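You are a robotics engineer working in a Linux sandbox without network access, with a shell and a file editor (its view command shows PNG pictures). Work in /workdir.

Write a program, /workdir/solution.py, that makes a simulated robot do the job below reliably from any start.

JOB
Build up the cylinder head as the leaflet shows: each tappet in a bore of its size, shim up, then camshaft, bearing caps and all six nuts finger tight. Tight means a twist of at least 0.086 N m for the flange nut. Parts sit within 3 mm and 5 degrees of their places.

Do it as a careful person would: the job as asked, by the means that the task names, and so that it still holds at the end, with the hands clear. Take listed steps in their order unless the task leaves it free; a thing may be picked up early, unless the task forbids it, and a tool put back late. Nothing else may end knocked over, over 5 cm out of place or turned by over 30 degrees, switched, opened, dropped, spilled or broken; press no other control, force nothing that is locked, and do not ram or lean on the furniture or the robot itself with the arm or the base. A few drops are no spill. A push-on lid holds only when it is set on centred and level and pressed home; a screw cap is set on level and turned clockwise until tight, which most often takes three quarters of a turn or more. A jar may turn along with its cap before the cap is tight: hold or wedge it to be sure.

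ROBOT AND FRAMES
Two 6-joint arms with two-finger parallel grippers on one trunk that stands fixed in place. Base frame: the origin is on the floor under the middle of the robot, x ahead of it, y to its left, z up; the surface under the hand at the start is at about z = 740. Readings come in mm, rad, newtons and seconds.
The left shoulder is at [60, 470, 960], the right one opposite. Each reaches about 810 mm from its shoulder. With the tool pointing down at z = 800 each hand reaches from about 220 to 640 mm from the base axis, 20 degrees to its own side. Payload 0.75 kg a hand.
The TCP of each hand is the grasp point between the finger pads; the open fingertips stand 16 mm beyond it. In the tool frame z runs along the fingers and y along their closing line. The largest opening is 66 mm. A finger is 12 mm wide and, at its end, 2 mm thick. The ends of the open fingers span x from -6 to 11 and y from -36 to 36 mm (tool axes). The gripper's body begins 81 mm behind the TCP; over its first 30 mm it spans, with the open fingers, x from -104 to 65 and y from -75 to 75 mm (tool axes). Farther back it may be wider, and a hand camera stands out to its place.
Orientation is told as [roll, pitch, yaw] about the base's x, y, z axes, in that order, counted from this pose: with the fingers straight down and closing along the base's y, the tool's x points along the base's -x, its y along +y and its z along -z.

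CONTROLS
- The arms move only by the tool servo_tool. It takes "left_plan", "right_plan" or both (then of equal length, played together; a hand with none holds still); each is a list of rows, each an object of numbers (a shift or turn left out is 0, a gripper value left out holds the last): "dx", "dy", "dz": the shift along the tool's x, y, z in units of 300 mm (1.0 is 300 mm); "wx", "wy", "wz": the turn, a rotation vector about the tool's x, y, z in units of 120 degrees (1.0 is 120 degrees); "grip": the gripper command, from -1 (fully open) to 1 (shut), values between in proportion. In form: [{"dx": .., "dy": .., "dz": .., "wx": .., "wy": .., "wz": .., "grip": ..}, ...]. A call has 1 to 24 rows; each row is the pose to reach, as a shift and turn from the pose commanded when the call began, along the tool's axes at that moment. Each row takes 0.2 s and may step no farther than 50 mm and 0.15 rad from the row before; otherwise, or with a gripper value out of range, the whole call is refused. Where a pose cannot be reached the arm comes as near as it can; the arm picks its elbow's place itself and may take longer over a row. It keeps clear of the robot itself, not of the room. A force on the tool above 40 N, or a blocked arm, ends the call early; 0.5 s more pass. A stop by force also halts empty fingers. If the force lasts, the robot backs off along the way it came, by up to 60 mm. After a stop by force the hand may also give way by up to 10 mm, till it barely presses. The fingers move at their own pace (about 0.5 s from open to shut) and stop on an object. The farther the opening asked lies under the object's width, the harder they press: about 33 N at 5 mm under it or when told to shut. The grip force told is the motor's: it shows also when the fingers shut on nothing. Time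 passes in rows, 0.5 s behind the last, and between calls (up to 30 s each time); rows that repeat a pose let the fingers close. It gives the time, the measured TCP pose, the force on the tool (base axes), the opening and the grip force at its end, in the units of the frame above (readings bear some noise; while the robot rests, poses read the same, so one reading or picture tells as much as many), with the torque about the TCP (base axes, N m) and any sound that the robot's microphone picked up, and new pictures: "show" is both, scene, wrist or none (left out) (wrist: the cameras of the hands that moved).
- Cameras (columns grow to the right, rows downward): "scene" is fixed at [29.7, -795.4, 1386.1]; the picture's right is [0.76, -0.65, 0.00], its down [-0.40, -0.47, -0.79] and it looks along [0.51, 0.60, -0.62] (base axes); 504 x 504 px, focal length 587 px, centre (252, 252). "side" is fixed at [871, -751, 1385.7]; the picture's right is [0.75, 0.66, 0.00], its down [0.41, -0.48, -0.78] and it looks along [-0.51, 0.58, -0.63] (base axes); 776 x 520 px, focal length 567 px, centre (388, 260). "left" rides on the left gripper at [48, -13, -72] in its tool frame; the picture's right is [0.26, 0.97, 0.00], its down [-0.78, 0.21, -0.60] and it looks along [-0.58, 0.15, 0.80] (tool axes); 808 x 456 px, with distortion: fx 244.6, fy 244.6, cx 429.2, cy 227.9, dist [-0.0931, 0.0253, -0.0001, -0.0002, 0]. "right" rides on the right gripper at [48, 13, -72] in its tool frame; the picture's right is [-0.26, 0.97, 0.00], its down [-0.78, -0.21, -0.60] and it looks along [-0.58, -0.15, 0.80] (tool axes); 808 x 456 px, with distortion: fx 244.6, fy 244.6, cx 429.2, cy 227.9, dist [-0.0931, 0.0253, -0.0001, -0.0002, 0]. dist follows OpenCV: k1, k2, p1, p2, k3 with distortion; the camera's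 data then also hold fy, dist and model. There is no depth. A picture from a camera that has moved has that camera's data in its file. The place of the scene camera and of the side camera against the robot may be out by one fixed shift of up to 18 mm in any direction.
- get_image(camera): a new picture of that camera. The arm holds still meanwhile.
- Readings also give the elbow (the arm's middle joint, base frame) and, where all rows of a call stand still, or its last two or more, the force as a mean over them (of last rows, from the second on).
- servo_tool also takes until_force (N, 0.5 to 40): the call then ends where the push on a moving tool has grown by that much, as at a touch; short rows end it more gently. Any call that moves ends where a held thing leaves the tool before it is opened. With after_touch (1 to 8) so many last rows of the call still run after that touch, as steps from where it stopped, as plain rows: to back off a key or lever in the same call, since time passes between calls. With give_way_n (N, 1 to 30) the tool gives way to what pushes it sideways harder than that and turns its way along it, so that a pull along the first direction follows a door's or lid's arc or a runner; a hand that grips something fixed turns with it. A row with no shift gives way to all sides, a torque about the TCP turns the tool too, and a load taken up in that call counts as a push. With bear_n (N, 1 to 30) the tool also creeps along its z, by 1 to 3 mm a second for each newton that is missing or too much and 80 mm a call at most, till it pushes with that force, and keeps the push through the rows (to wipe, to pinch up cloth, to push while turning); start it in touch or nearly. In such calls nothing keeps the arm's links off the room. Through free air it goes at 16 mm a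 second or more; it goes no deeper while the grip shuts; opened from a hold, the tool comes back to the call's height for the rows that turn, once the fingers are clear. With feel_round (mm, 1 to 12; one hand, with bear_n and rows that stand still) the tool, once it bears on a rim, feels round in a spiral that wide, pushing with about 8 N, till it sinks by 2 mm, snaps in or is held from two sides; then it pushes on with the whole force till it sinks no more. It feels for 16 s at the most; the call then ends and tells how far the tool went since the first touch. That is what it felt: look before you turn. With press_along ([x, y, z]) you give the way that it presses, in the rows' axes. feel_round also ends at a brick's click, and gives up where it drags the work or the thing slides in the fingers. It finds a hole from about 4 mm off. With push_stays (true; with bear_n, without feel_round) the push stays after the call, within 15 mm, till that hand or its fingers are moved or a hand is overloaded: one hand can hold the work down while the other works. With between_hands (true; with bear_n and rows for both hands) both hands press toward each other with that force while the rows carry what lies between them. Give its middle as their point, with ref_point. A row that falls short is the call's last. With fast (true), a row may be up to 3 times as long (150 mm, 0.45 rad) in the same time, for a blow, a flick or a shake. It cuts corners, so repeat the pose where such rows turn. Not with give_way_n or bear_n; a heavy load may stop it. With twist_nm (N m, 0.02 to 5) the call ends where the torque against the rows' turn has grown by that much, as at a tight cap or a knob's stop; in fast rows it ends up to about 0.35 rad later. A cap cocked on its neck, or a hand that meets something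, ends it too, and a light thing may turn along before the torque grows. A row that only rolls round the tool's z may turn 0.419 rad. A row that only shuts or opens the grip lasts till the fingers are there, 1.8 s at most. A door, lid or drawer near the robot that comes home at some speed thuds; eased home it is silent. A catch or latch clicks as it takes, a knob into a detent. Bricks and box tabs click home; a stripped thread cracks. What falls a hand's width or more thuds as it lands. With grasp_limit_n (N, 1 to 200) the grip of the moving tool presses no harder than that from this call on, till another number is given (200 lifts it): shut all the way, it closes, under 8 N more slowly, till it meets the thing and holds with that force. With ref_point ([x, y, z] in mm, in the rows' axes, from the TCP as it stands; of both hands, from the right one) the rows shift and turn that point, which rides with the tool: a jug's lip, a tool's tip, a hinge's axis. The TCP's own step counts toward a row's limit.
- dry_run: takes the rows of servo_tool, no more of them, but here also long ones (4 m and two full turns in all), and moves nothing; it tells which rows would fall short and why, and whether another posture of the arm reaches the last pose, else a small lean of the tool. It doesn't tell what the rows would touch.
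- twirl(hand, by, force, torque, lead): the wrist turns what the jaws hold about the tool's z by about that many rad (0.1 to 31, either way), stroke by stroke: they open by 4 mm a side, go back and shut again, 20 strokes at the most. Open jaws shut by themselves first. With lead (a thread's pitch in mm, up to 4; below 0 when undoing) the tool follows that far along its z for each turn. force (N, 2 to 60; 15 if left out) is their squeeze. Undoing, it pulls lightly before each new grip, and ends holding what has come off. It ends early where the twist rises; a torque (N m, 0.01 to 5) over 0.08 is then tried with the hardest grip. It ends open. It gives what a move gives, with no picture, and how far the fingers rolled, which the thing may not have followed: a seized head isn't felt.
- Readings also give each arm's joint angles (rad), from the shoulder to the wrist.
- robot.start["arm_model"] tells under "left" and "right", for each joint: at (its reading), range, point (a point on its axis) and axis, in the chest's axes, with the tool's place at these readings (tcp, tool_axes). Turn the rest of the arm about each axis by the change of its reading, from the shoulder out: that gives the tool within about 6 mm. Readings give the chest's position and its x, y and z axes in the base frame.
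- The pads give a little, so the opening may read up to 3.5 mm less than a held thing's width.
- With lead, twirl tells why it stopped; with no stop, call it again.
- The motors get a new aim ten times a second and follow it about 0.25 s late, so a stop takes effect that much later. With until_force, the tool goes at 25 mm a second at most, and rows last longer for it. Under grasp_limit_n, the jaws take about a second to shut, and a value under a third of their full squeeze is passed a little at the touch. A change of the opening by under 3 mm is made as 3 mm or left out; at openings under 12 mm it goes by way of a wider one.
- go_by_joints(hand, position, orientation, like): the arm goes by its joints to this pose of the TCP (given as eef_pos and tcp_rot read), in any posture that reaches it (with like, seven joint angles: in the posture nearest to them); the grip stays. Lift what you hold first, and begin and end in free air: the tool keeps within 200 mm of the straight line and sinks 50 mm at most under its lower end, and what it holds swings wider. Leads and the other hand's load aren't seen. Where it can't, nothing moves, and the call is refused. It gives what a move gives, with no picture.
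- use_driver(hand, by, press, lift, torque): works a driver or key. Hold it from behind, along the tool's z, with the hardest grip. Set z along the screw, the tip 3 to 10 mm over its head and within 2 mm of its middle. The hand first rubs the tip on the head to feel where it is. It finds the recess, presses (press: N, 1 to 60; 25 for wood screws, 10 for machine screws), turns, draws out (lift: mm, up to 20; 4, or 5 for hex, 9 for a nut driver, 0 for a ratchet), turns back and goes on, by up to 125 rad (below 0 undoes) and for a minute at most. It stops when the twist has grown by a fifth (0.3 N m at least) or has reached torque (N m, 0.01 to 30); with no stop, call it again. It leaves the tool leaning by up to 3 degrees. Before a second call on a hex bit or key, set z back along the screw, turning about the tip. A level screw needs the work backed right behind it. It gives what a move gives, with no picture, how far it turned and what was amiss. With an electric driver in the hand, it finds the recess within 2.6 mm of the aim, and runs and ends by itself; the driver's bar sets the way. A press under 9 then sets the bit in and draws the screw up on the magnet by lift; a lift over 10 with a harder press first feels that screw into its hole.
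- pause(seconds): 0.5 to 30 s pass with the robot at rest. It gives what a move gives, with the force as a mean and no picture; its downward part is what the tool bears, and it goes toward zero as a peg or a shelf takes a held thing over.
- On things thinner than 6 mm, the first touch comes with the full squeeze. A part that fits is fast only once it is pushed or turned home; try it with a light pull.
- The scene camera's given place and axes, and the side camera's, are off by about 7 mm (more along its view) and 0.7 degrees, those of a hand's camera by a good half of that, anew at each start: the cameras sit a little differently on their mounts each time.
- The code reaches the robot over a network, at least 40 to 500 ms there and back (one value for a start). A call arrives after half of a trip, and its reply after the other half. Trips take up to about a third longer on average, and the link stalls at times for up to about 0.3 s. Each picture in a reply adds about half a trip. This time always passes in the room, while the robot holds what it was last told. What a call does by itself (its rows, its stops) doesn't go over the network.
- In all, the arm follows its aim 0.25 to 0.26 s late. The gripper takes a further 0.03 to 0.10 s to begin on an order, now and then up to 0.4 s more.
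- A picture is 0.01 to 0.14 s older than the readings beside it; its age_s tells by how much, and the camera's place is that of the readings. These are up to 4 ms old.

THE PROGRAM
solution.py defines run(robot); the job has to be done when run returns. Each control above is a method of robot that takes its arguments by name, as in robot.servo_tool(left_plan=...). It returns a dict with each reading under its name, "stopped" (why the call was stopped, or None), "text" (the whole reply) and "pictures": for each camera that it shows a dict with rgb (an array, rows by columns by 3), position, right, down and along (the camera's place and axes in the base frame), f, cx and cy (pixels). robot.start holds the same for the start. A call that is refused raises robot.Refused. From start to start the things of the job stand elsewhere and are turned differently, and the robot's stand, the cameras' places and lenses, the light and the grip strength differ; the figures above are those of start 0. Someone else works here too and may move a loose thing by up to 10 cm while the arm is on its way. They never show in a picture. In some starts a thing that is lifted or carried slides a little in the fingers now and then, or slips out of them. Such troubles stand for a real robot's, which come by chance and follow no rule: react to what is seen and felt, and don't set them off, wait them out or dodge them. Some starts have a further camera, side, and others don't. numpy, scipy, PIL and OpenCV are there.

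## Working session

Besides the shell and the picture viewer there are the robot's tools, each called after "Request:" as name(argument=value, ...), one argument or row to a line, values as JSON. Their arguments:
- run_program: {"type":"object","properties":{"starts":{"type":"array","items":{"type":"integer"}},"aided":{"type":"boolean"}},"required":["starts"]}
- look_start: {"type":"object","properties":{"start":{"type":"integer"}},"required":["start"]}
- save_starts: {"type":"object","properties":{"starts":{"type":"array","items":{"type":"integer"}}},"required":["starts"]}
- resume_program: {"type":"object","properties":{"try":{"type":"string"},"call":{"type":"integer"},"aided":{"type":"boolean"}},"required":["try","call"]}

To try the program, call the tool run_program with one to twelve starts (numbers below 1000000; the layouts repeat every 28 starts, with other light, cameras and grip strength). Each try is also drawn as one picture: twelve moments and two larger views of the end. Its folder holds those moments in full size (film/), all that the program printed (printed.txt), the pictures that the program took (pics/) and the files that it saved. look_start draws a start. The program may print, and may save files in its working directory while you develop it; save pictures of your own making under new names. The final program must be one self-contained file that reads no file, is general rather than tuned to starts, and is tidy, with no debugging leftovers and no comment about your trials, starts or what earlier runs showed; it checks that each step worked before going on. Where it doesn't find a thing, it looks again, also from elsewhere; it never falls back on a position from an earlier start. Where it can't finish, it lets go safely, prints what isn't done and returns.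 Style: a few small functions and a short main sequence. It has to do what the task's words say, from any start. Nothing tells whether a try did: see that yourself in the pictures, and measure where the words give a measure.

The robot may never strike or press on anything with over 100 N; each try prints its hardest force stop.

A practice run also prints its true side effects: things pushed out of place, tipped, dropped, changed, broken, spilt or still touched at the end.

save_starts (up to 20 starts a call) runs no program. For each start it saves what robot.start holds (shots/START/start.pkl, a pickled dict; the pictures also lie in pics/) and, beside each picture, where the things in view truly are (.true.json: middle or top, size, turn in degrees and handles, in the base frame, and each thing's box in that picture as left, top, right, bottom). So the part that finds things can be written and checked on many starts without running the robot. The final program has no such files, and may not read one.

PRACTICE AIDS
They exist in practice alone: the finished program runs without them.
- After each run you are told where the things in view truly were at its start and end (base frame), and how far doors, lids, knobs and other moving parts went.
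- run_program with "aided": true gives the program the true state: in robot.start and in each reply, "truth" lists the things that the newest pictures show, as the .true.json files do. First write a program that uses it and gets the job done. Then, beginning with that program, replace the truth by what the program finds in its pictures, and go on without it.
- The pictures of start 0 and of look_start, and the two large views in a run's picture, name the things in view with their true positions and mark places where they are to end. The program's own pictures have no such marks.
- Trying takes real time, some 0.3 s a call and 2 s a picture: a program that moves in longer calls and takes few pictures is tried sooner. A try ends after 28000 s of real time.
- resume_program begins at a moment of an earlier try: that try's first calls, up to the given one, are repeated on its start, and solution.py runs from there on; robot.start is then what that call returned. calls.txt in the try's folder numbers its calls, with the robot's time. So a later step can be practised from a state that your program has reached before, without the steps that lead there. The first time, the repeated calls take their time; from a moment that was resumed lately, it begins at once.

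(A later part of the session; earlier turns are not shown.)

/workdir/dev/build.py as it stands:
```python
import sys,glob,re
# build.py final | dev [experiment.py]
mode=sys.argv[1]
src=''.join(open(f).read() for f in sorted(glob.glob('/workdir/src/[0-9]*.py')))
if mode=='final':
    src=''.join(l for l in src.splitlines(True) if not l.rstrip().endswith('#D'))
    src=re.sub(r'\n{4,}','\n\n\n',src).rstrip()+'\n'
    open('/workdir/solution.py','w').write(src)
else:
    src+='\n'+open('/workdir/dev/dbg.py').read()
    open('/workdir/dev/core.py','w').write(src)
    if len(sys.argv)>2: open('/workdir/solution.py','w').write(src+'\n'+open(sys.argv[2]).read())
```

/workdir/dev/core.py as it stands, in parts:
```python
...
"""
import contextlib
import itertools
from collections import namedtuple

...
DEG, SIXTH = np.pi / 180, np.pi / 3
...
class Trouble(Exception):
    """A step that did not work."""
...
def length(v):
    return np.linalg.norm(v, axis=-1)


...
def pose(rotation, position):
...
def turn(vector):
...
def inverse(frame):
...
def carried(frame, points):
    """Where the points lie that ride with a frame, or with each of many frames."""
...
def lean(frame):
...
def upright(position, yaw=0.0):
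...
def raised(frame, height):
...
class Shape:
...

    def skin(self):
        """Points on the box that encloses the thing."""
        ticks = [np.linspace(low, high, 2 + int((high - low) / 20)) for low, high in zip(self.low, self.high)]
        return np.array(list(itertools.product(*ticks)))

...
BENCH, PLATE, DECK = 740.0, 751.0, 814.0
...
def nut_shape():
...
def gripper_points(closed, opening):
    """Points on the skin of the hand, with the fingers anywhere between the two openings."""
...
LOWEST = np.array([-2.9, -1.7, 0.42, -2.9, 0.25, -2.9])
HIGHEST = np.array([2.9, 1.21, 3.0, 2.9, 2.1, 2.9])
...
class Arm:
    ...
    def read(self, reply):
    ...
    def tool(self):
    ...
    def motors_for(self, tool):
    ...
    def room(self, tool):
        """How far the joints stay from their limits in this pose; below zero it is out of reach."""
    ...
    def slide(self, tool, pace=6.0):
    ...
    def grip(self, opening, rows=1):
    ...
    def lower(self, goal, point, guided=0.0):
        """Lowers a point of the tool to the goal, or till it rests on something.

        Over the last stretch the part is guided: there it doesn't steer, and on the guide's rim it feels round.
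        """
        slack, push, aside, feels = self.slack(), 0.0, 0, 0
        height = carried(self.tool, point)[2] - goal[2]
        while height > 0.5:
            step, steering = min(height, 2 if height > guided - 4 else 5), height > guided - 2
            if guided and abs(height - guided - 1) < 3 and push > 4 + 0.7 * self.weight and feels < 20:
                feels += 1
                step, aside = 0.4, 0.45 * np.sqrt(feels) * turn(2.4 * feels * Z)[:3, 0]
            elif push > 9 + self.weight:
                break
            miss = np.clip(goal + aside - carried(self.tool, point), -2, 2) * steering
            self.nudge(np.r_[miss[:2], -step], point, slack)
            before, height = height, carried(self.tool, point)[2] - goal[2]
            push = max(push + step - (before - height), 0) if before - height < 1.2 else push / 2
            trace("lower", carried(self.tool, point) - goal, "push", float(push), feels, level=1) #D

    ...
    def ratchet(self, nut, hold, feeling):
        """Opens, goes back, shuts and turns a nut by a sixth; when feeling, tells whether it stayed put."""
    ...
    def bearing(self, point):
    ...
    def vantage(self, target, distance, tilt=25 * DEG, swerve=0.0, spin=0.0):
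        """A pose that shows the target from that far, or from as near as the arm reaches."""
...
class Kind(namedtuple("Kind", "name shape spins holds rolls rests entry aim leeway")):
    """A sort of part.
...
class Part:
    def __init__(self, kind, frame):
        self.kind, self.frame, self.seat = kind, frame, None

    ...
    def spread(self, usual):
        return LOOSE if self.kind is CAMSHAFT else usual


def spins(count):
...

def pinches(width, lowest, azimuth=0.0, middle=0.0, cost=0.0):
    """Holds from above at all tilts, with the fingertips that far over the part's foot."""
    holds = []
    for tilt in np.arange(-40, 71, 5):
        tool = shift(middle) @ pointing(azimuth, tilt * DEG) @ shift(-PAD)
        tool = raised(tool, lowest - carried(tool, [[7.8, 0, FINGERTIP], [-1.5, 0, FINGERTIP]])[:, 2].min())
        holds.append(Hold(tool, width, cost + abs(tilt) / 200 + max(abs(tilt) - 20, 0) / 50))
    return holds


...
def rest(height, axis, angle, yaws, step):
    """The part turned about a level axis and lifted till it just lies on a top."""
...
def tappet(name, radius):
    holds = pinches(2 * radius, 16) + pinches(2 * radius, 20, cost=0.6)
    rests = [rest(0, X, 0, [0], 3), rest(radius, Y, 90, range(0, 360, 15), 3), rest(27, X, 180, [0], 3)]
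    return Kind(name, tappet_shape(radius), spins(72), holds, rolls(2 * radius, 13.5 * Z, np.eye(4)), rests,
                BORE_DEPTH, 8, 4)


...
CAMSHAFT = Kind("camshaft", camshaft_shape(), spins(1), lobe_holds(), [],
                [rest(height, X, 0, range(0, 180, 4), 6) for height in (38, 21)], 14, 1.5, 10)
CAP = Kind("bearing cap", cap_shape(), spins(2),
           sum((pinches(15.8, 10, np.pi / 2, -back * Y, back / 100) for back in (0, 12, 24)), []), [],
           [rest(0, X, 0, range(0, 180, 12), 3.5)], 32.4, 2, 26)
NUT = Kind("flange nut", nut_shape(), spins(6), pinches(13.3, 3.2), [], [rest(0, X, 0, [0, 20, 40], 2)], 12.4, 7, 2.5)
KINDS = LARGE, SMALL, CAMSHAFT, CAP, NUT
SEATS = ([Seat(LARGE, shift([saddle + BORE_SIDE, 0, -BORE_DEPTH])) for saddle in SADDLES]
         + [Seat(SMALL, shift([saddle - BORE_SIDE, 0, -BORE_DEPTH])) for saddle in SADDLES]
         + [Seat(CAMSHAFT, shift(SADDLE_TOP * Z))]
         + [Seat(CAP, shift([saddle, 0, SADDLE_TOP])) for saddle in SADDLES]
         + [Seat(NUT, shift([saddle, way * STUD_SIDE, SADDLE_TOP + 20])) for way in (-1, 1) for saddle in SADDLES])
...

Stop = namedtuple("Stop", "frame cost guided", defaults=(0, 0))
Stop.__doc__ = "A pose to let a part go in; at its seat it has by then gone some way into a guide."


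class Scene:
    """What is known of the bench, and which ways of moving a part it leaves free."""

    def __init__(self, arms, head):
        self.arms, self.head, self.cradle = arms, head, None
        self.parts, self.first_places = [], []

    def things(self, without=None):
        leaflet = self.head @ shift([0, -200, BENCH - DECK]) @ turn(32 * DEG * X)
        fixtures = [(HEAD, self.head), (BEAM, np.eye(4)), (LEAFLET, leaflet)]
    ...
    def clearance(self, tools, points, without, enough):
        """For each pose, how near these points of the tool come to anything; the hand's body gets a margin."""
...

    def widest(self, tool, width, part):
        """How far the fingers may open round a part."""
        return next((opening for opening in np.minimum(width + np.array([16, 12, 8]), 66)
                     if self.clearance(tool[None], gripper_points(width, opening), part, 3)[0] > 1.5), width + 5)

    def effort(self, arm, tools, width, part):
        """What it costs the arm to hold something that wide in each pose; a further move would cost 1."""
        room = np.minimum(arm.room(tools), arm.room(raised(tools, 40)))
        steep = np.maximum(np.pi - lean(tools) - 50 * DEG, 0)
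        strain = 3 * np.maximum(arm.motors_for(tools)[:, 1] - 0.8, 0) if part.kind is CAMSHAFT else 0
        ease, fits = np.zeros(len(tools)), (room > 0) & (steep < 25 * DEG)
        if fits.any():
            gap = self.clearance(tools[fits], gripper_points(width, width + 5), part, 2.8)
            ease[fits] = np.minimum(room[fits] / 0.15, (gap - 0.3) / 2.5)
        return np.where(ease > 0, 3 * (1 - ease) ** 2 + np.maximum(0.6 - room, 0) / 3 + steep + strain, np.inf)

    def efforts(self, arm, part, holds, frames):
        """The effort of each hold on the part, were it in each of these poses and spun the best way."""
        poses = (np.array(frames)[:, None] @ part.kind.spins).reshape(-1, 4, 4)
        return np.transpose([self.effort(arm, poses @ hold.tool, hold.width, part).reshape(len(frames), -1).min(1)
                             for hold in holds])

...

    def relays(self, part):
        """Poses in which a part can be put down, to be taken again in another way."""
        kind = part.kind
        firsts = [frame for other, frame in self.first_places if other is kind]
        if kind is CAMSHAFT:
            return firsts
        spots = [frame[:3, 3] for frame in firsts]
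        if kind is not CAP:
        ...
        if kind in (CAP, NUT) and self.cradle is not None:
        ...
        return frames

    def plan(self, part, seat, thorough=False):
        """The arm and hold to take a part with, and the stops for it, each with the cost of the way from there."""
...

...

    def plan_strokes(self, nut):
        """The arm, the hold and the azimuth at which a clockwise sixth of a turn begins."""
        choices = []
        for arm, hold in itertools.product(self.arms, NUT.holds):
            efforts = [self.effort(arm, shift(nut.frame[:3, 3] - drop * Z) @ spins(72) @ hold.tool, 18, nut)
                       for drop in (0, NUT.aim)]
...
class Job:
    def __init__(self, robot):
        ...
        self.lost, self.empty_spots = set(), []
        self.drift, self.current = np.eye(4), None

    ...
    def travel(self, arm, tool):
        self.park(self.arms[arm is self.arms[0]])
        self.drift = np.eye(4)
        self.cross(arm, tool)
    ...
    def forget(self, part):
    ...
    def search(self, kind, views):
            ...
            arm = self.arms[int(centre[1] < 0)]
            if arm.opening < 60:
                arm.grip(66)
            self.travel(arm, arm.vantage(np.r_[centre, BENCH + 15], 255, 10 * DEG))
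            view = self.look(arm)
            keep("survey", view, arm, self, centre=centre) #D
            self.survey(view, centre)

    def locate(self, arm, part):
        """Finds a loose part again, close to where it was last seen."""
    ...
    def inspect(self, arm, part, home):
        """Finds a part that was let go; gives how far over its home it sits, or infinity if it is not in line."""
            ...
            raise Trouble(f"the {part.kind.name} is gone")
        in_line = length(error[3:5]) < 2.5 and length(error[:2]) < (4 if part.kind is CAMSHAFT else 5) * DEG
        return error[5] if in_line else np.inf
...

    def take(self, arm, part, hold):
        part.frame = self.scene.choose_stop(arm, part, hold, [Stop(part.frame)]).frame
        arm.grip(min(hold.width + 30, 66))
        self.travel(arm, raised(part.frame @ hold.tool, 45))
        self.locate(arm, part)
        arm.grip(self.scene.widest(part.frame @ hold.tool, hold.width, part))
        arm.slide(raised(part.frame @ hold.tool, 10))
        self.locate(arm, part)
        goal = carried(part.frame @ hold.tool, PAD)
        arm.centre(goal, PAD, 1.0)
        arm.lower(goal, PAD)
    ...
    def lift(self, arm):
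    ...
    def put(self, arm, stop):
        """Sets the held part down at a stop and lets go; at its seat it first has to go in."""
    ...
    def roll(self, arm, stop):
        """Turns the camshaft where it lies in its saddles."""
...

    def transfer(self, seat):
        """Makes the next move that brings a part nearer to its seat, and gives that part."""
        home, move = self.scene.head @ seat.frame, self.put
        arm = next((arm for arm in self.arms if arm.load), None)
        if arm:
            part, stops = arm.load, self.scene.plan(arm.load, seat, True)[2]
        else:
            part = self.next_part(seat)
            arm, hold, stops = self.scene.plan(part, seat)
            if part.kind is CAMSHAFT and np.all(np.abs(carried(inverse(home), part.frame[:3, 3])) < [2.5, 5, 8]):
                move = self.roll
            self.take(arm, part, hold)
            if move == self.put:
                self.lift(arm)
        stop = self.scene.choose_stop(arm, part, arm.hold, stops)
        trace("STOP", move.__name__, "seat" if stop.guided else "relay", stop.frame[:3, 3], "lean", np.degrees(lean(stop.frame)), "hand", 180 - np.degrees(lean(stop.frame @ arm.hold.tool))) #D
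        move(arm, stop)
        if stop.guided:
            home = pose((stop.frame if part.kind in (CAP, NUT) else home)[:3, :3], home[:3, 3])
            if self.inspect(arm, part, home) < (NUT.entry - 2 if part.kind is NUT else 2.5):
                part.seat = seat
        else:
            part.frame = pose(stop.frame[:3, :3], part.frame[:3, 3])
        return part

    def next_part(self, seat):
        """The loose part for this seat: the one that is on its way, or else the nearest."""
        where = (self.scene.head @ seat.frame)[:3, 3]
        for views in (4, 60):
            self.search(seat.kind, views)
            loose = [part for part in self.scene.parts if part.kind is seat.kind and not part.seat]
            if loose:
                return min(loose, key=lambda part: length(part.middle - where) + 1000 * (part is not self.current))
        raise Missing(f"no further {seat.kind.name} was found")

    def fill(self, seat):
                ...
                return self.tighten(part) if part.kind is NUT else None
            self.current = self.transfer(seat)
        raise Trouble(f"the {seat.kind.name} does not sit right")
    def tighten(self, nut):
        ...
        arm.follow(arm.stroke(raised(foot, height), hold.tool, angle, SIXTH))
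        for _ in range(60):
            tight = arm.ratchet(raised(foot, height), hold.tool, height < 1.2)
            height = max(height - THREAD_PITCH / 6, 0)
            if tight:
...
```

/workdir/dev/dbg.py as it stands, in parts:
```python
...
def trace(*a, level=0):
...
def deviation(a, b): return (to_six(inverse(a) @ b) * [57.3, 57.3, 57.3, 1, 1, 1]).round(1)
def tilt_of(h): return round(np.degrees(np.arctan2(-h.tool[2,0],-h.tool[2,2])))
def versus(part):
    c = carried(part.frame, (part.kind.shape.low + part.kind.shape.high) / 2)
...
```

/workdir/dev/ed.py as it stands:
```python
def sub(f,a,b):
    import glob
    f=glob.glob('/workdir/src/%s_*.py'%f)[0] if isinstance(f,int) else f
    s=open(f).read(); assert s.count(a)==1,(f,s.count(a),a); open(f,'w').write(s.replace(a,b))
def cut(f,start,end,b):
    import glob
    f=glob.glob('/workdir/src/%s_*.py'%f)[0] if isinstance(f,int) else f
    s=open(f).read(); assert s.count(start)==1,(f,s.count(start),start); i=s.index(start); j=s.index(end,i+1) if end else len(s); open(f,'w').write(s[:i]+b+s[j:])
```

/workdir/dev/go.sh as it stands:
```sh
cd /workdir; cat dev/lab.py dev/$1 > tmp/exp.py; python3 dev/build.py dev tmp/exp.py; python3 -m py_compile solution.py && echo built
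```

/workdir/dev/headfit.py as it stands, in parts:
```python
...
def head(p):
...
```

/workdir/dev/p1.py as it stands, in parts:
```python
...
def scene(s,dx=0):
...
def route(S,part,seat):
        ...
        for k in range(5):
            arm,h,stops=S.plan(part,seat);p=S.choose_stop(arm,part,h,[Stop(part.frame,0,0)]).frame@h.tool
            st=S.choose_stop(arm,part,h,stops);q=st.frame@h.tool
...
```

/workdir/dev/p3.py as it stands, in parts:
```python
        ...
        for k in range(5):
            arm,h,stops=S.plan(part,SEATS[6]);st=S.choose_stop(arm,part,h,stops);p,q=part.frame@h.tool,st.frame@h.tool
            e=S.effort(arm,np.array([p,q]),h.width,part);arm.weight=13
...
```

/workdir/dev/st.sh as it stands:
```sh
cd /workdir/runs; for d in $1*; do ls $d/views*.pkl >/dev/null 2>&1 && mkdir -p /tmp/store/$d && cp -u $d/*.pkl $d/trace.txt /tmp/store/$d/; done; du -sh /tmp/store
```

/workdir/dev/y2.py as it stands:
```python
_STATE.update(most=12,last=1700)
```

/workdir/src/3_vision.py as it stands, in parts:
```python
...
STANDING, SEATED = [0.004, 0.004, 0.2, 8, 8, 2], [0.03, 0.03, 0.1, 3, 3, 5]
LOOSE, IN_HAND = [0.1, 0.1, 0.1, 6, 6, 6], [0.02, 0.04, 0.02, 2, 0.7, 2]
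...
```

```bash
cd /workdir && cp -r src tmp/src_027 && cat > tmp/e.py <<'E'
from ed import *
sub(5,'''NUT = Kind("flange nut", nut_shape(), spins(6), pinches(13.3, 3.2), [], [rest(0, X, 0, [0, 20, 40], 2)], 12.4, 7, 2.5)''',
'''NUT = Kind("flange nut", nut_shape(), spins(6), pinches(13.3, 3.2, SIXTH / 2), [],
           [rest(0, X, 0, [0, 20, 40], 2)], 12.4, 7, 2.5)''')
sub(5,"BORE_DEPTH, 8, 4)","BORE_DEPTH, 8, 3.5)")
sub(5,"self.kind, self.frame, self.seat = kind, frame, None","self.kind, self.frame, self.seat, self.moves = kind, frame, None, 0")
sub(5,"return LOOSE if self.kind is CAMSHAFT else usual","return LOOSE if self.kind is CAMSHAFT or usual is STANDING and lean(self.frame) > 4 * DEG else usual")
sub(6,'''Stop = namedtuple("Stop", "frame cost guided", defaults=(0, 0))
Stop.__doc__ = "A pose to let a part go in; at its seat it has by then gone some way into a guide."
''','''class Stop(namedtuple("Stop", "frame cost guided short", defaults=(0, 0, 0))):
    """A pose to let a part go in.

    guided: how far it has by then gone into its seat; short: how far over it the hand may begin to run out of room.
    """
''')
cut(6,'    def efforts(','    def relays(','''    def efforts(self, arm, part, hold, stops):
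        """The effort of a hold on the part at each of these stops, for each of the part's spins."""
        frames = np.array([raised(stop.frame, stop.short) for stop in stops])
        tools = frames[:, None] @ part.kind.spins @ hold.tool
        return self.effort(arm, tools.reshape(-1, 4, 4), hold.width, part).reshape(len(stops), -1)

    def goals(self, seat, cramped):
        """The stops at which a part may be let go at its seat; where it is cramped, also rolled or leaning."""
        frame, guided = raised(self.head @ seat.frame, seat.kind.aim), seat.kind.entry - seat.kind.aim
        ways = [(np.eye(4), 0, 0), (np.eye(4), 0.4, 2.5)]
        if seat.kind is NUT:
            ways = [(spin, 0, 0) for spin in spins(36)[:6]]
        elif seat.kind is CAMSHAFT and cramped:
            ways += [(turn(roll * DEG * X), 0.8 + 1.5 * bool(roll) + abs(roll) / 25, 5) for roll in range(-180, 180, 10)]
        elif seat.kind is not CAP and cramped:
            ways += [(turn(way * DEG * Z) @ turn(tilt * DEG * Y), tilt / 3, 2.5)
                     for tilt in (4, 7, 10) for way in range(30, 151, 30)]
        return [Stop(frame @ way, cost, guided, short) for way, cost, short in ways]

''')
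cut(6,'    def plan(self','    def plan_strokes(','''    def route(self, part, stops):
        """The cheapest way over these stops: its cost, its first arm and hold, and what it costs from each stop on."""
        takes = list(itertools.product(self.arms, part.kind.holds + part.kind.rolls * part.fallen))
        efforts = np.array([self.efforts(arm, part, hold, [Stop(part.frame), *stops]).min(1) for arm, hold in takes])
        costs, final = np.transpose([(stop.cost, stop.guided) for stop in stops])
        for _ in range(5):
            totals = efforts + (efforts[:, 1:] + costs).min(1, keepdims=True) + [[hold.cost + 1] for _, hold in takes]
            costs = np.where(final, costs, totals[:, 1:].min(0))
        stops = [stop._replace(cost=cost) for stop, cost in zip(stops, costs)]
        return Route(totals[:, 0].min(), *takes[totals[:, 0].argmin()], stops)

    def plan(self, part, seat, thorough=False):
        """The route straight to the seat if that is easy, or else the best by way of relays."""
        route = self.route(part, self.goals(seat, False))
        if thorough or route.cost > 2.2:
            route = self.route(part, self.goals(seat, True) + [Stop(frame, np.inf) for frame in self.relays(part)])
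        trace("PLAN", part.kind.name, part.frame[:3, 3], route.arm.side, float(route.cost), "tilt", tilt_of(route.hold)) #D
        return route

    def choose_stop(self, arm, part, hold, stops):
        """Of these stops and their spins, the best for an arm that holds the part so."""
        costs = self.efforts(arm, part, hold, stops) + [[stop.cost] for stop in stops]
        if costs.min() == np.inf:
            raise Trouble(f"no room for the hand with the {part.kind.name}")
        index, spin = np.unravel_index(costs.argmin(), costs.shape)
        return stops[index]._replace(frame=stops[index].frame @ part.kind.spins[spin])

''')
sub(6,'''class Scene:
''','''Route = namedtuple("Route", "cost arm hold stops")


class Scene:
''')
sub(6,'''    def widest(self, tool, width, part):
        """How far the fingers may open round a part."""
        return next((opening for opening in np.minimum(width + np.array([16, 12, 8]), 66)''','''    def widest(self, tool, width, part, most=16):
        """How far the fingers may open round a part."""
        return next((opening for opening in np.minimum(width + np.arange(most, 7, -4), 66)''')
# job
cut(7,'    def take(self','        goal = carried(','''    def take(self, arm, part, hold):
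        part.frame = self.scene.choose_stop(arm, part, hold, [Stop(part.frame)]).frame
        self.travel(arm, raised(part.frame @ hold.tool, 45))
        arm.grip(self.scene.widest(arm.tool, hold.width, part, 28))
        self.locate(arm, part)
        part.frame = self.scene.choose_stop(arm, part, hold, [Stop(part.frame)], near=arm.tool).frame
        arm.grip(self.scene.widest(part.frame @ hold.tool, hold.width, part))
        arm.slide(raised(part.frame @ hold.tool, 10))
        self.locate(arm, part)
'''.replace('''        part.frame = self.scene.choose_stop(arm, part, hold, [Stop(part.frame)], near=arm.tool).frame
''',''))
sub(7,'''            if arm.opening < 60:
                arm.grip(66)
            self.travel(arm, arm.vantage(np.r_[centre, BENCH + 15], 255, 10 * DEG))
''','''            self.travel(arm, arm.vantage(np.r_[centre, BENCH + 15], 255, 10 * DEG))
            if arm.opening < 60:
                arm.grip(66)
''')
cut(7,'    def transfer(self','    def next_part(','''    def transfer(self, seat):
        """Makes the next move that brings a part nearer to its seat."""
        home, arm = self.scene.head @ seat.frame, next((arm for arm in self.arms if arm.load), None)
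        part = arm.load if arm else self.next_part(seat)
        route = self.scene.plan(part, seat, bool(arm))
        bedded = part.kind is CAMSHAFT and np.all(np.abs(carried(inverse(home), part.frame[:3, 3])) < [2.5, 5, 8])
        if not arm:
            arm = route.arm
            if route.cost == np.inf:
                self.forget(part)
                raise Trouble(f"no way to bring the {part.kind.name} to its place")
            self.take(arm, part, route.hold)
            if not bedded:
                self.lift(arm)
        stop = self.scene.choose_stop(arm, part, arm.hold, route.stops)
        trace("STOP", "roll" if bedded and not arm.weight else "seat" if stop.guided else "relay", stop.frame[:3, 3], "lean", np.degrees(lean(stop.frame)), stop.short, "hand", 180 - np.degrees(lean(stop.frame @ arm.hold.tool))) #D
        if bedded and not arm.weight:
            self.roll(arm, stop)
        else:
            self.put(arm, stop)
        part.frame, part.moves = pose(stop.frame[:3, :3], part.frame[:3, 3]), part.moves + 1
        if stop.guided and self.sits(arm, part, seat):
            part.seat = seat

    def sits(self, arm, part, seat):
        """Whether a part is down in its seat, or a nut on its thread; the camshaft is rolled true while a hand can."""
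        home = self.scene.head @ seat.frame
        home = pose((part.frame if part.kind in (CAP, NUT) else home)[:3, :3], home[:3, 3])
        if self.inspect(arm, part, home) > (NUT.entry - 2 if part.kind is NUT else 2.5):
            return False
        return not (part.kind is CAMSHAFT and lean(part.frame) > 3.5 * DEG and part.moves < 6
                    and self.scene.route(part, self.scene.goals(seat, False)).cost < np.inf)

''')
sub(7,"1000 * (part is not self.current))","1000 * (not part.moves))")
sub(7,"            self.current = self.transfer(seat)","            self.transfer(seat)")
sub(7,"        self.drift, self.current = np.eye(4), None","        self.drift = np.eye(4)")
sub(7,"(4 if part.kind is CAMSHAFT else 5) * DEG","(14 if part.kind is CAMSHAFT else 5) * DEG")
sub(7,'''        for _ in range(60):
            tight = arm.ratchet(raised(foot, height), hold.tool, height < 1.2)
''','''        trim = 0.0
        for _ in range(60):
            tight = arm.ratchet(raised(foot, height + trim), hold.tool, height < 1.2)
            trim = np.clip(trim + ((foot @ hold.tool)[2, 3] + height - arm.tool[2, 3]) / 3, -3, 3)
''')
sub(4,"step, steering = min(height, 2 if height > guided - 4 else 5), height > guided - 2","step, steering = min(height, 2 if height > guided - 4 else 5), height > guided - min(3.5, 0.45 * guided)")
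sub(4,"if guided and abs(height - guided - 1) < 3 and push","if guided and steering and height < guided + 4 and push")
sub('/workdir/dev/dbg.py',"def tilt_of(h): return round(np.degrees(np.arctan2(-h.tool[2,0],-h.tool[2,2])))","def tilt_of(h): return round(np.degrees(np.arctan2(-h.tool[2,0],-h.tool[2,2])))\nRoute=Route")
sub('/workdir/dev/dbg.py',"\nRoute=Route","")
for f in('p1','p3'):
    s=open('/workdir/dev/%s.py'%f).read().replace("arm,h,stops=S.plan(part,seat);","c,arm,h,stops=S.plan(part,seat);").replace("arm,h,stops=S.plan(part,SEATS[6]);","c,arm,h,stops=S.plan(part,SEATS[6]);");open('/workdir/dev/%s.py'%f,'w').write(s)
E
dev/py ../tmp/e.py; python3 dev/build.py dev; (dev/py p1.py 21 12 23 > tmp/a.txt & dev/py p1.py 11 6 18 >tmp/b.txt; wait; cat tmp/a.txt tmp/b.txt)
```

```text
21 [600.  40.] l50 l-30 l-20 l-35dr-30 l-35dr45(0.7) l20(2.6)/4 l10[31,31](inf) r35 r-15cl40 r0cl20 r40R45 r55L50 r5cl25L30 r30R30 r45L35 r15cl20L20 135s
12 [600. -10.] l50dr25(inf)/10 l-40 l-25 l-25dr-40 l-25dr-40 l30(2.8)/4 l15[33,33](inf) r25 r45 r-5cl25 r30R35 r45YYY r10cl35L40 r20R25 r35R40 r55L25 146s
23 [600. -61.] l-35dr30(inf)/10 l50(2.4) l-30 l35dr30 l-35dr30 l35dr45 r15[33,33](inf) r20 r30 r10cl40 r25R25 r35R45 r55L50 r20R20 r25R30 r45L35 171s
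11 [ 600. -110.] l50dr-20dr5/7 l50dr25(inf)/10 l-40 l50dr-20 l50dr-20 l30dr45 r10[31,31](inf) r15 r20 r10cr45 r20R20 r30R35 r45R50 r10R15 r20R20 r35R40 239s
6 [550. -60.] l50dr10(1.9) l35 l-20 l-25dr-20 l35dr-20 l-25dr30 r15[25,25] r15 r20 r0cl25 r15R20 r25R30 r-40L35 r15R10 r20R20 r35L25 197s
18 [550. -12.] l45(0.6) l-30 l-10 l20dr30 l20dr30 l20dr40 l10[31,31](inf) r20 r30 r10cl20 r20R20 r35R40 r55L25 r15R15 r25R30 r45L20 84s
```

```bash
cd /workdir && cat > dev/p7.py <<'E'
from p1 import *
def filled(s,i):
    S=scene(s)
    for seat in SEATS[:i+1]:
        p=next(p for p in S.parts if p.kind is seat.kind and not p.seat);p.frame=S.head@seat.frame;p.seat=seat
    return S,p
if __name__=='__main__':
  S,nut=filled(12,11)
  for arm in S.arms:
    b=np.degrees(arm.bearing(nut.frame[:3,3]));az=np.round(b/10)*10+np.arange(-40,41,10);print(arm.side,az)
    for t in (40,45,50,55,60,65):
        h=pinches(13.3,3.2)[(t+40)//5]
        T=np.array([upright(nut.frame[:3,3],a*DEG)@h.tool for a in az])
        m=arm.motors_for(T);r=np.minimum(m-LOWEST,HIGHEST-m);g=S.clearance(T,gripper_points(18,23),nut,9)
        print(t,' '.join('%5.2f(%d)%5.1f'%(a.min(),a.argmin(),c) for a,c in zip(r,g)))
E
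dev/py p7.py
```

```text
left [-80. -70. -60. -50. -40. -30. -20. -10.   0.]
40 -0.22(2)  3.2 -0.22(2)  3.2 -0.22(2)  3.2 -0.22(2)  3.2 -0.22(2)  3.2 -0.22(2)  3.2 -0.22(2)  3.2 -0.22(2)  3.3 -0.22(2)  3.4
45 -0.22(2)  3.2 -0.22(2)  3.2 -0.22(2)  3.2  0.10(2)  3.2  0.13(1)  3.2  0.09(2)  3.2 -0.22(2)  3.2 -0.22(2)  3.3 -0.22(2)  3.4
50 -0.22(2)  3.2 -0.22(2)  3.2  0.13(1)  3.2  0.19(1)  3.2  0.21(1)  3.2  0.18(1)  3.2  0.12(1)  3.2 -0.22(2)  3.3 -0.22(2)  3.4
55 -0.22(2) -3.1  0.06(1) -3.4  0.18(1) -4.2  0.14(4) -4.5  0.07(4)  3.2  0.15(4)  3.2  0.17(1)  3.2  0.05(1)  3.3 -0.22(2)  3.4
60 -0.22(2) -3.1  0.11(1) -4.3  0.21(1) -4.4  0.01(4) -4.8 -0.09(4)  1.6  0.03(4)  3.2  0.20(1)  3.2  0.10(1)  3.3 -0.22(2)  3.4
65 -0.11(2) -5.9  0.13(1) -6.0  0.17(4) -6.0 -0.05(4) -6.0 -0.24(4)  0.1 -0.03(4)  0.1  0.19(4)  1.7  0.12(1)  2.7 -0.22(2)  3.4
right [ 0. 10. 20. 30. 40. 50. 60. 70. 80.]
40 -0.22(2)  3.4 -0.22(2)  3.3 -0.22(2)  3.2  0.06(2)  3.2  0.10(2)  3.2  0.04(2)  3.2 -0.22(2)  3.2 -0.22(2)  3.2 -0.22(2)  3.2
45 -0.22(2)  3.4 -0.16(2)  3.3  0.15(1)  3.2  0.21(1)  3.2  0.22(1)  3.2  0.20(1)  3.2  0.14(1)  3.2 -0.22(2)  3.2 -0.22(2)  3.2
50 -0.22(2)  3.4  0.12(1)  3.3  0.22(1)  3.2  0.23(4)  3.2  0.18(4)  3.2  0.25(4)  3.2  0.20(1)  3.2  0.09(1)  3.2 -0.22(2)  3.2
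55 -0.09(2)  3.4  0.17(1)  3.3  0.25(1)  3.2  0.08(4)  3.2  0.01(4)  3.2  0.10(4) -4.5  0.24(1) -4.2  0.15(1) -3.4 -0.22(2) -3.0
60  0.04(1)  3.4  0.19(1)  3.3  0.18(4)  3.2 -0.03(4)  3.2 -0.14(4)  1.6  0.00(4) -4.8  0.21(4) -4.3  0.17(1) -4.2 -0.01(1) -3.0
65  0.06(1)  3.4  0.20(1)  2.7  0.16(4)  1.7 -0.05(4)  0.1 -0.20(4)  0.1 -0.02(4) -6.0  0.19(4) -6.0  0.18(1) -6.0  0.03(1) -5.9
```

```bash
cd /workdir && cat > tmp/e.py <<'E'
from ed import *
sub(5,"def pinches(width, lowest, azimuth=0.0, middle=0.0, cost=0.0):","def pinches(width, lowest, azimuth=0.0, middle=0.0, cost=0.0, step=5):")
sub(5,"np.arange(-40, 71, 5):\n        tool","np.arange(-40, 71, step):\n        tool")
sub(6,"itertools.product(self.arms, NUT.holds)","itertools.product(self.arms, pinches(18, 3.2, SIXTH / 2, step=2.5))")
sub(6,"@ spins(72) @ hold.tool, 18, nut)","@ spins(72) @ hold.tool, hold.width, nut, 0)")
sub(6,"def effort(self, arm, tools, width, part):","def effort(self, arm, tools, width, part, rise=40):")
sub(6,"arm.room(raised(tools, 40))","arm.room(raised(tools, rise))")
E
dev/py ../tmp/e.py; python3 dev/build.py dev; N=12 dev/py -m cProfile -s tottime p1.py 12 | head -24 | cut -c1-150
```

```text
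12 [600. -10.] l50dr25(inf)/10 l-40 l-25 l-25dr-40 l-25dr-40 l30(2.8)/4 l15[33,33](inf) r25 r45 r-5cl25 r30R32 r45R50 61s
         10996411 function calls (10981734 primitive calls) in 61.756 seconds

   Ordered by: internal time

   ncalls  tottime  percall  cumtime  percall filename:lineno(function)
     8678   11.836    0.001   24.367    0.003 core.py:218(distance)
   577971   10.265    0.000   10.265    0.000 {method 'reduce' of 'numpy.ufunc' objects}
   121591   10.141    0.000   10.141    0.000 {built-in method numpy.array}
     3160    7.786    0.002   52.435    0.017 core.py:979(clearance)
    60040    3.723    0.000   15.341    0.000 core.py:166(skin)
   179529    3.113    0.000   11.512    0.000 _linalg.py:2623(norm)
    16755    2.868    0.000    4.027    0.000 core.py:554(joint_angles)
    72304    2.470    0.000    2.679    0.000 core.py:64(carried)
   271760    1.704    0.000    2.591    0.000 function_base.py:26(linspace)
   331913    0.711    0.000    0.711    0.000 {built-in method numpy.arange}
   332736    0.553    0.000    0.767    0.000 _twodim_base_impl.py:176(eye)
     6456    0.399    0.000   58.900    0.009 core.py:1007(effort)
     3160    0.387    0.000    1.496    0.000 core.py:342(gripper_points)
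   135364    0.382    0.000    1.149    0.000 core.py:87(raised)
    34836    0.341    0.000    0.341    0.000 {Rodrigues}
   186501    0.268    0.000    0.723    0.000 core.py:38(pose)
    33510    0.231    0.000    0.269    0.000 shape_base.py:380(stack)
   179529    0.223    0.000   11.761    0.000 core.py:30(length)
```

```bash
cd /workdir && cat > tmp/e.py <<'E'
from ed import *
import glob
sub(1,"    return np.linalg.norm(v, axis=-1)",'    return np.sqrt(np.einsum("...i,...i", v, v))')
sub(1,"import contextlib\n","import contextlib\nimport functools\n")
sub(2,"    def skin(self):","    @functools.cached_property\n    def skin(self):")
f=glob.glob('/workdir/src/6*')[0];s=open(f).read().replace(".skin()",".skin");open(f,'w').write(s)
E
dev/py ../tmp/e.py; python3 dev/build.py dev; N=12 dev/py p1.py 12;  dev/py p3.py 1 4; echo '_STATE.update(most=10,last=1900)' > dev/y2.py; sh dev/go.sh y2.py
```

```text
12 [600. -10.] l50dr25(inf)/10 l-40 l-25 l-25dr-40 l-25dr-40 l30(2.8)/4 l15[33,33](inf) r25 r45 r-5cl25 r30R32 r45R50 34s
1 [ 400. -110.]  | r t5 r4->r50 e0.7,inf T16.8,13.1 rise0.57 lean80 | r t0 r-10->r40 e0.1,inf T15.2,13.5 rise0.34 lean30 | r t0 r-10->r20 e0.1,0.0 T15.2,14.0 rise0.29 lean0 18s
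4 [451. -10.]  | r t10 r13->r10 e0.0,0.6 T13.4,17.5 rise-0.25 lean30 | l t-30 r0->r-30 e0.2,inf T16.2,16.9 rise-0.30 lean0 15s
built
```

Request:
run_program(
  starts=[40,49,29,32,47,39],
  aided=true,
)

```text
start 40: the program crashed; ended at 1585 s after 1054 calls; force stops 0; side effects: ch nut0 is still touched; picture: runs/028_start40/film.png
truly, at the start (base frame, mm): large tappet middle [539.0, 359.0, 757.0], turned -70.0 degrees; small tappet middle [562.0, 293.0, 757.0], turned -70.0 degrees; large tappet middle [504.0, 272.0, 757.0], turned -70.0 degrees; small tappet middle [597.0, 379.0, 757.0], turned -70.0 degrees; large tappet middle [480.0, 338.0, 757.0], turned -70.0 degrees; small tappet middle [621.0, 313.0, 757.0], turned -70.0 degrees; camshaft middle [413.0, 6.0, 780.0], turned -95.0 degrees; bearing cap middle [681.0, -296.0, 754.0], turned -122.0 degrees; bearing cap middle [650.0, -345.0, 754.0], turned -122.0 degrees; bearing cap middle [619.0, -394.0, 754.0], turned -122.0 degrees; flange nut middle [615.0, -254.0, 750.0], turned -122.0 degrees; flange nut middle [576.0, -229.0, 750.0], turned -122.0 degrees; flange nut middle [584.0, -303.0, 750.0], turned -122.0 degrees; flange nut middle [545.0, -278.0, 750.0], turned -122.0 degrees; flange nut middle [553.0, -352.0, 750.0], turned -122.0 degrees; flange nut middle [514.0, -327.0, 750.0], turned -122.0 degrees
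truly, at the end (base frame, mm): large tappet middle [600.0, 108.0, 811.0], turned -56.0 degrees; small tappet middle [600.0, -128.0, 811.0], turned -88.0 degrees; large tappet middle [600.0, -76.0, 811.0], turned -56.0 degrees; small tappet middle [600.0, 56.0, 811.0], turned -49.0 degrees; large tappet middle [600.0, 16.0, 811.0], turned 175.0 degrees; small tappet middle [600.0, -36.0, 811.0], turned -4.0 degrees; camshaft middle [600.0, 9.0, 842.0], turned -90.0 degrees; bearing cap middle [600.0, -101.0, 852.0], turned -90.0 degrees; bearing cap middle [600.0, -9.0, 853.0], turned -90.0 degrees; bearing cap middle [600.0, 82.0, 853.0], turned 90.0 degrees; flange nut middle [617.0, -14.0, 882.0], turned -170.0 degrees; flange nut middle [623.0, -102.0, 868.0], turned 172.0 degrees; flange nut middle [584.0, -303.0, 750.0], turned -122.0 degrees; flange nut middle [545.0, -278.0, 750.0], turned -122.0 degrees; flange nut middle [553.0, -352.0, 750.0], turned -122.0 degrees; flange nut middle [514.0, -327.0, 750.0], turned -122.0 degrees
too many troubles

start 49: the program crashed; ended at 1392 s after 947 calls; force stops 0; side effects: none; picture: runs/028_start49/film.png
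truly, at the start (base frame, mm): large tappet middle [633.0, 400.0, 757.0], turned -96.0 degrees; small tappet middle [625.0, 331.0, 757.0], turned -96.0 degrees; large tappet middle [564.0, 338.0, 757.0], turned -96.0 degrees; small tappet middle [695.0, 393.0, 757.0], turned -96.0 degrees; large tappet middle [572.0, 407.0, 757.0], turned -96.0 degrees; small tappet middle [687.0, 324.0, 757.0], turned -96.0 degrees; camshaft middle [464.0, 7.0, 780.0], turned -91.0 degrees; bearing cap middle [610.0, -254.0, 754.0], turned -101.0 degrees; bearing cap middle [599.0, -311.0, 754.0], turned -101.0 degrees; bearing cap middle [588.0, -368.0, 754.0], turned -101.0 degrees; flange nut middle [533.0, -239.0, 750.0], turned -101.0 degrees; flange nut middle [488.0, -230.0, 750.0], turned -101.0 degrees; flange nut middle [522.0, -296.0, 750.0], turned -101.0 degrees; flange nut middle [477.0, -287.0, 750.0], turned -101.0 degrees; flange nut middle [511.0, -353.0, 750.0], turned -101.0 degrees; flange nut middle [466.0, -344.0, 750.0], turned -101.0 degrees
truly, at the end (base frame, mm): large tappet middle [600.0, 66.0, 811.0], turned -117.0 degrees; small tappet middle [600.0, -78.0, 811.0], turned -122.0 degrees; large tappet middle [601.0, -26.0, 811.0], turned 173.0 degrees; small tappet middle [600.0, 106.0, 811.0], turned -132.0 degrees; large tappet middle [600.0, 158.0, 811.0], turned 153.0 degrees; small tappet middle [600.0, 14.0, 811.0], turned -52.0 degrees; camshaft middle [600.0, 59.0, 842.0], turned -90.0 degrees; bearing cap middle [599.0, -53.0, 853.0], turned -90.0 degrees; bearing cap middle [600.0, 40.0, 853.0], turned 90.0 degrees; bearing cap middle [600.0, 132.0, 853.0], turned 90.0 degrees; flange nut middle [623.0, -52.0, 868.0], turned -51.0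 degrees; flange nut middle [488.0, -230.0, 750.0], turned -101.0 degrees; flange nut middle [522.0, -296.0, 750.0], turned -101.0 degrees; flange nut middle [477.0, -287.0, 750.0], turned -101.0 degrees; flange nut middle [511.0, -353.0, 750.0], turned -101.0 degrees; flange nut middle [466.0, -344.0, 750.0], turned -101.0 degrees
too many troubles

start 29: the program crashed; ended at 965 s after 490 calls; force stops 4, the hardest at 40 N; side effects: ch exhaust1 is still touched; picture: runs/028_start29/film.png
truly, at the start (base frame, mm): large tappet middle [408.0, 280.0, 757.0], turned -100.0 degrees; small tappet middle [396.0, 211.0, 757.0], turned -100.0 degrees; large tappet middle [335.0, 222.0, 757.0], turned -100.0 degrees; small tappet middle [469.0, 269.0, 757.0], turned -100.0 degrees; large tappet middle [347.0, 291.0, 757.0], turned -100.0 degrees; small tappet middle [457.0, 200.0, 757.0], turned -100.0 degrees; camshaft middle [543.0, -148.0, 763.0], turned -94.0 degrees; bearing cap middle [450.0, -435.0, 754.0], turned -118.0 degrees; bearing cap middle [422.0, -486.0, 754.0], turned -118.0 degrees; bearing cap middle [395.0, -537.0, 754.0], turned -118.0 degrees; flange nut middle [380.0, -397.0, 750.0], turned -118.0 degrees; flange nut middle [340.0, -375.0, 750.0], turned -118.0 degrees; flange nut middle [353.0, -448.0, 750.0], turned -118.0 degrees; flange nut middle [312.0, -426.0, 750.0], turned -118.0 degrees; flange nut middle [325.0, -499.0, 750.0], turned -118.0 degrees; flange nut middle [285.0, -478.0, 750.0], turned -118.0 degrees
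truly, at the end (base frame, mm): large tappet middle [400.0, -84.0, 811.0], turned 121.0 degrees; small tappet middle [400.0, -136.0, 811.0], turned -15.0 degrees; large tappet middle [400.0, -176.0, 811.0], turned -34.0 degrees; small tappet middle [367.0, 15.0, 848.0], turned 44.0 degrees; large tappet middle [400.0, 8.0, 811.0], turned 19.0 degrees; small tappet middle [400.0, -228.0, 811.0], turned 140.0 degrees; camshaft middle [543.0, -148.0, 763.0], turned -94.0 degrees; bearing cap middle [450.0, -435.0, 754.0], turned -118.0 degrees; bearing cap middle [422.0, -486.0, 754.0], turned -118.0 degrees; bearing cap middle [395.0, -537.0, 754.0], turned -118.0 degrees; flange nut middle [380.0, -397.0, 750.0], turned -118.0 degrees; flange nut middle [340.0, -375.0, 750.0], turned -118.0 degrees; flange nut middle [353.0, -448.0, 750.0], turned -118.0 degrees; flange nut middle [312.0, -426.0, 750.0], turned -118.0 degrees; flange nut middle [325.0, -499.0, 750.0], turned -118.0 degrees; flange nut middle [285.0, -478.0, 750.0], turned -118.0 degrees
too many troubles

start 32: the program crashed; ended at 2152 s after 961 calls; force stops 0; side effects: none; picture: runs/028_start32/film.png
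truly, at the start (base frame, mm): large tappet middle [489.0, 311.0, 757.0], turned -124.0 degrees; small tappet middle [450.0, 253.0, 757.0], turned -124.0 degrees; large tappet middle [398.0, 288.0, 757.0], turned -124.0 degrees; small tappet middle [540.0, 277.0, 757.0], turned -124.0 degrees; large tappet middle [438.0, 346.0, 757.0], turned -124.0 degrees; small tappet middle [501.0, 219.0, 757.0], turned -124.0 degrees; camshaft middle [455.0, -244.0, 763.0], turned 175.0 degrees; bearing cap middle [528.0, -318.0, 754.0], turned -97.0 degrees; bearing cap middle [521.0, -375.0, 754.0], turned -97.0 degrees; bearing cap middle [513.0, -433.0, 754.0], turned -97.0 degrees; flange nut middle [450.0, -307.0, 750.0], turned -97.0 degrees; flange nut middle [404.0, -301.0, 750.0], turned -97.0 degrees; flange nut middle [442.0, -365.0, 750.0], turned -97.0 degrees; flange nut middle [397.0, -359.0, 750.0], turned -97.0 degrees; flange nut middle [435.0, -422.0, 750.0], turned -97.0 degrees; flange nut middle [389.0, -417.0, 750.0], turned -97.0 degrees
truly, at the end (base frame, mm): large tappet middle [450.0, 16.0, 811.0], turned -109.0 degrees; small tappet middle [450.0, -36.0, 811.0], turned 85.0 degrees; large tappet middle [450.0, -76.0, 811.0], turned 109.0 degrees; small tappet middle [450.0, 56.0, 811.0], turned -14.0 degrees; large tappet middle [450.0, 108.0, 811.0], turned -29.0 degrees; small tappet middle [450.0, -128.0, 811.0], turned -104.0 degrees; camshaft middle [450.0, 8.0, 842.0], turned -90.0 degrees; bearing cap middle [450.0, -102.0, 852.0], turned -91.0 degrees; bearing cap middle [450.0, -10.0, 852.0], turned -90.0 degrees; bearing cap middle [450.0, 81.0, 852.0], turned 90.0 degrees; flange nut middle [473.0, -102.0, 868.0], turned 114.0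 degrees; flange nut middle [473.0, -10.0, 868.0], turned 160.0 degrees; flange nut middle [427.0, -102.0, 876.0], turned 90.0 degrees; flange nut middle [473.0, 82.0, 868.0], turned 168.0 degrees; flange nut middle [435.0, -422.0, 750.0], turned -97.0 degrees; flange nut middle [389.0, -417.0, 750.0], turned -97.0 degrees
too many troubles

start 47: the program ran to its end; ended at 2532 s after 1250 calls; force stops 0; side effects: none; picture: runs/028_start47/film.png
truly, at the start (base frame, mm): large tappet middle [399.0, 314.0, 757.0], turned -96.0 degrees; small tappet middle [392.0, 245.0, 757.0], turned -96.0 degrees; large tappet middle [330.0, 251.0, 757.0], turned -96.0 degrees; small tappet middle [460.0, 308.0, 757.0], turned -96.0 degrees; large tappet middle [337.0, 321.0, 757.0], turned -96.0 degrees; small tappet middle [453.0, 239.0, 757.0], turned -96.0 degrees; camshaft middle [285.0, -55.0, 780.0], turned -89.0 degrees; bearing cap middle [568.0, -344.0, 754.0], turned -82.0 degrees; bearing cap middle [576.0, -402.0, 754.0], turned -82.0 degrees; bearing cap middle [584.0, -459.0, 754.0], turned -82.0 degrees; flange nut middle [490.0, -355.0, 750.0], turned -82.0 degrees; flange nut middle [444.0, -361.0, 750.0], turned -82.0 degrees; flange nut middle [498.0, -412.0, 750.0], turned -82.0 degrees; flange nut middle [452.0, -419.0, 750.0], turned -82.0 degrees; flange nut middle [506.0, -470.0, 750.0], turned -82.0 degrees; flange nut middle [460.0, -476.0, 750.0], turned -82.0 degrees
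truly, at the end (base frame, mm): large tappet middle [450.0, -34.0, 811.0], turned 126.0 degrees; small tappet middle [450.0, -86.0, 811.0], turned 75.0 degrees; large tappet middle [450.0, -126.0, 811.0], turned -60.0 degrees; small tappet middle [450.0, 6.0, 811.0], turned 109.0 degrees; large tappet middle [450.0, 58.0, 811.0], turned 28.0 degrees; small tappet middle [450.0, -178.0, 811.0], turned -21.0 degrees; camshaft middle [450.0, -41.0, 842.0], turned -90.0 degrees; bearing cap middle [450.0, -152.0, 852.0], turned -90.0 degrees; bearing cap middle [450.0, -59.0, 852.0], turned -90.0 degrees; bearing cap middle [450.0, 32.0, 852.0], turned -90.0 degrees; flange nut middle [473.0, -152.0, 868.0], turned -60.0 degrees; flange nut middle [473.0, -60.0, 868.0], turned -170.0 degrees; flange nut middle [473.0, 32.0, 868.0], turned -109.0 degrees; flange nut middle [427.0, -152.0, 868.0], turned 21.0 degrees; flange nut middle [427.0, -60.0, 868.0], turned 50.0 degrees; flange nut middle [427.0, 32.0, 868.0], turned 69.0 degrees

start 39: the program crashed; ended at 976 s after 630 calls; force stops 0; side effects: none; picture: runs/028_start39/film.png
truly, at the start (base frame, mm): large tappet middle [531.0, 259.0, 757.0], turned -71.0 degrees; small tappet middle [554.0, 193.0, 757.0], turned -71.0 degrees; large tappet middle [496.0, 173.0, 757.0], turned -71.0 degrees; small tappet middle [590.0, 279.0, 757.0], turned -71.0 degrees; large tappet middle [473.0, 239.0, 757.0], turned -71.0 degrees; small tappet middle [613.0, 213.0, 757.0], turned -71.0 degrees; camshaft middle [458.0, -117.0, 780.0], turned -91.0 degrees; bearing cap middle [628.0, -371.0, 754.0], turned -98.0 degrees; bearing cap middle [620.0, -429.0, 754.0], turned -98.0 degrees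; bearing cap middle [612.0, -486.0, 754.0], turned -98.0 degrees; flange nut middle [550.0, -361.0, 750.0], turned -98.0 degrees; flange nut middle [504.0, -355.0, 750.0], turned -98.0 degrees; flange nut middle [542.0, -418.0, 750.0], turned -98.0 degrees; flange nut middle [496.0, -412.0, 750.0], turned -98.0 degrees; flange nut middle [534.0, -476.0, 750.0], turned -98.0 degrees; flange nut middle [488.0, -469.0, 750.0], turned -98.0 degrees
truly, at the end (base frame, mm): large tappet middle [600.0, 8.0, 811.0], turned -162.0 degrees; small tappet middle [600.0, -228.0, 811.0], turned -78.0 degrees; large tappet middle [600.0, -176.0, 811.0], turned -20.0 degrees; small tappet middle [568.0, 16.0, 827.0], turned -46.0 degrees; large tappet middle [600.0, -84.0, 811.0], turned 38.0 degrees; small tappet middle [619.0, 248.0, 758.0], turned -10.0 degrees; camshaft middle [458.0, -117.0, 780.0], turned -91.0 degrees; bearing cap middle [628.0, -371.0, 754.0], turned -98.0 degrees; bearing cap middle [620.0, -429.0, 754.0], turned -98.0 degrees; bearing cap middle [612.0, -486.0, 754.0], turned -98.0 degrees; flange nut middle [550.0, -361.0, 750.0], turned -98.0 degrees; flange nut middle [504.0, -355.0, 750.0], turned -98.0 degrees; flange nut middle [542.0, -418.0, 750.0], turned -98.0 degrees; flange nut middle [496.0, -412.0, 750.0], turned -98.0 degrees; flange nut middle [534.0, -476.0, 750.0], turned -98.0 degrees; flange nut middle [488.0, -469.0, 750.0], turned -98.0 degrees
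too many troubles
```

```bash
cd /workdir; sh dev/st.sh 028; ls /tmp/store/028*/views* | cut -d/ -f4 | uniq -c; cat > dev/tb.sh <<'E'
for d in /workdir/runs/$1*; do echo "== $(basename $d)"; grep -E "TROUBLE|SAVED|END|sound" $d/trace.txt | sed 's/^\[\([0-9]*\) [^]]*\]/\1/; s/stopped in row.*hand): //; s/; the commanded.*//; s/ (the readings.*//; s/TROUBLE the //; s/SAVED seat\([0-9]*\) .*/#\1/; s/SAVED found.*/#f/' | awk '/#/{printf "%s ",$2; next} {printf "[%s] ",$0} END{print ""}'; done
E
sh dev/tb.sh 028
```

```text
675M	/tmp/store
      4 028_start29
      7 028_start32
      5 028_start39
      8 028_start40
      9 028_start47
      7 028_start49
== 028_start29
#f #0 [110 large tappet would not go down] #1 #2 #3 #4 [343 force on the tool passed its limit at 40 N] [359 small tappet would not go down] [378 small tappet would not go down] [396 force on the tool passed its limit at 40 N] [415 force on the tool passed its limit at 40 N] [437 small tappet would not go down] [456 force on the tool passed its limit at 40 N] [476 small tappet would not go down] [484 small tappet has slid in the fingers] [489 small tappet has slid in the fingers] 
== 028_start32
#f #0 #1 [133 held thing left the tool] #2 #3 [256 small tappet has slid in the fingers] #4 #5 [348 camshaft is not where it was] [365 held thing left the tool] #6 #7 #8 #9 #10 #11 #12 [954 TROUBLE no room to turn the nut] [955 TROUBLE no room to turn the nut] [956 TROUBLE no room to turn the nut] [957 TROUBLE no room to turn the nut] [958 TROUBLE no room to turn the nut] [959 TROUBLE no room to turn the nut] [960 TROUBLE no room to turn the nut] 
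== 028_start39
#f [163 large tappet would not go down] #0 [208 large tappet has slid in the fingers] [238 fingers missed the large tappet] [275 large tappet would not go down] [335 large tappet has slid in the fingers] #1 #2 [434 small tappet would not go down] #3 [508 held thing left the tool] [547 small tappet would not go down] [584 fingers missed the small tappet] [606 fingers missed the small tappet] [629 fingers missed the small tappet] 
== 028_start40
#f [57 large tappet is not where it was] [74 large tappet is not where it was] #0 #1 #2 #3 [343 small tappet would not go down] #4 #5 #6 [487 bearing cap would not go down] #7 #8 #9 #10 [796 flange nut would not go down] [909 fingers missed the flange nut] [926 fingers missed the flange nut] [961 flange nut would not go down] [979 flange nut would not go down] [1017 flange nut would not go down] [1053 flange nut would not go down] 
== 028_start47
#f [47 large tappet is not where it was] #0 [120 large tappet would not go down] #1 #2 #3 #4 #5 #6 #7 #8 #9 #10 #11 #12 #13 #14 #15 [1250 END 0] 
== 028_start49
#f #0 #1 #2 [239 fingers missed the small tappet] [260 small tappet has slid in the fingers] #3 #4 #5 #6 [525 bearing cap would not go down] #7 #8 #9 #10 [835 flange nut is not where it was] [854 flange nut is not where it was] [873 flange nut is not where it was] [890 fingers missed the flange nut] [905 fingers missed the flange nut] [910 flange nut has turned] [926 flange nut is not where it was] [946 flange nut is not where it was] 
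```

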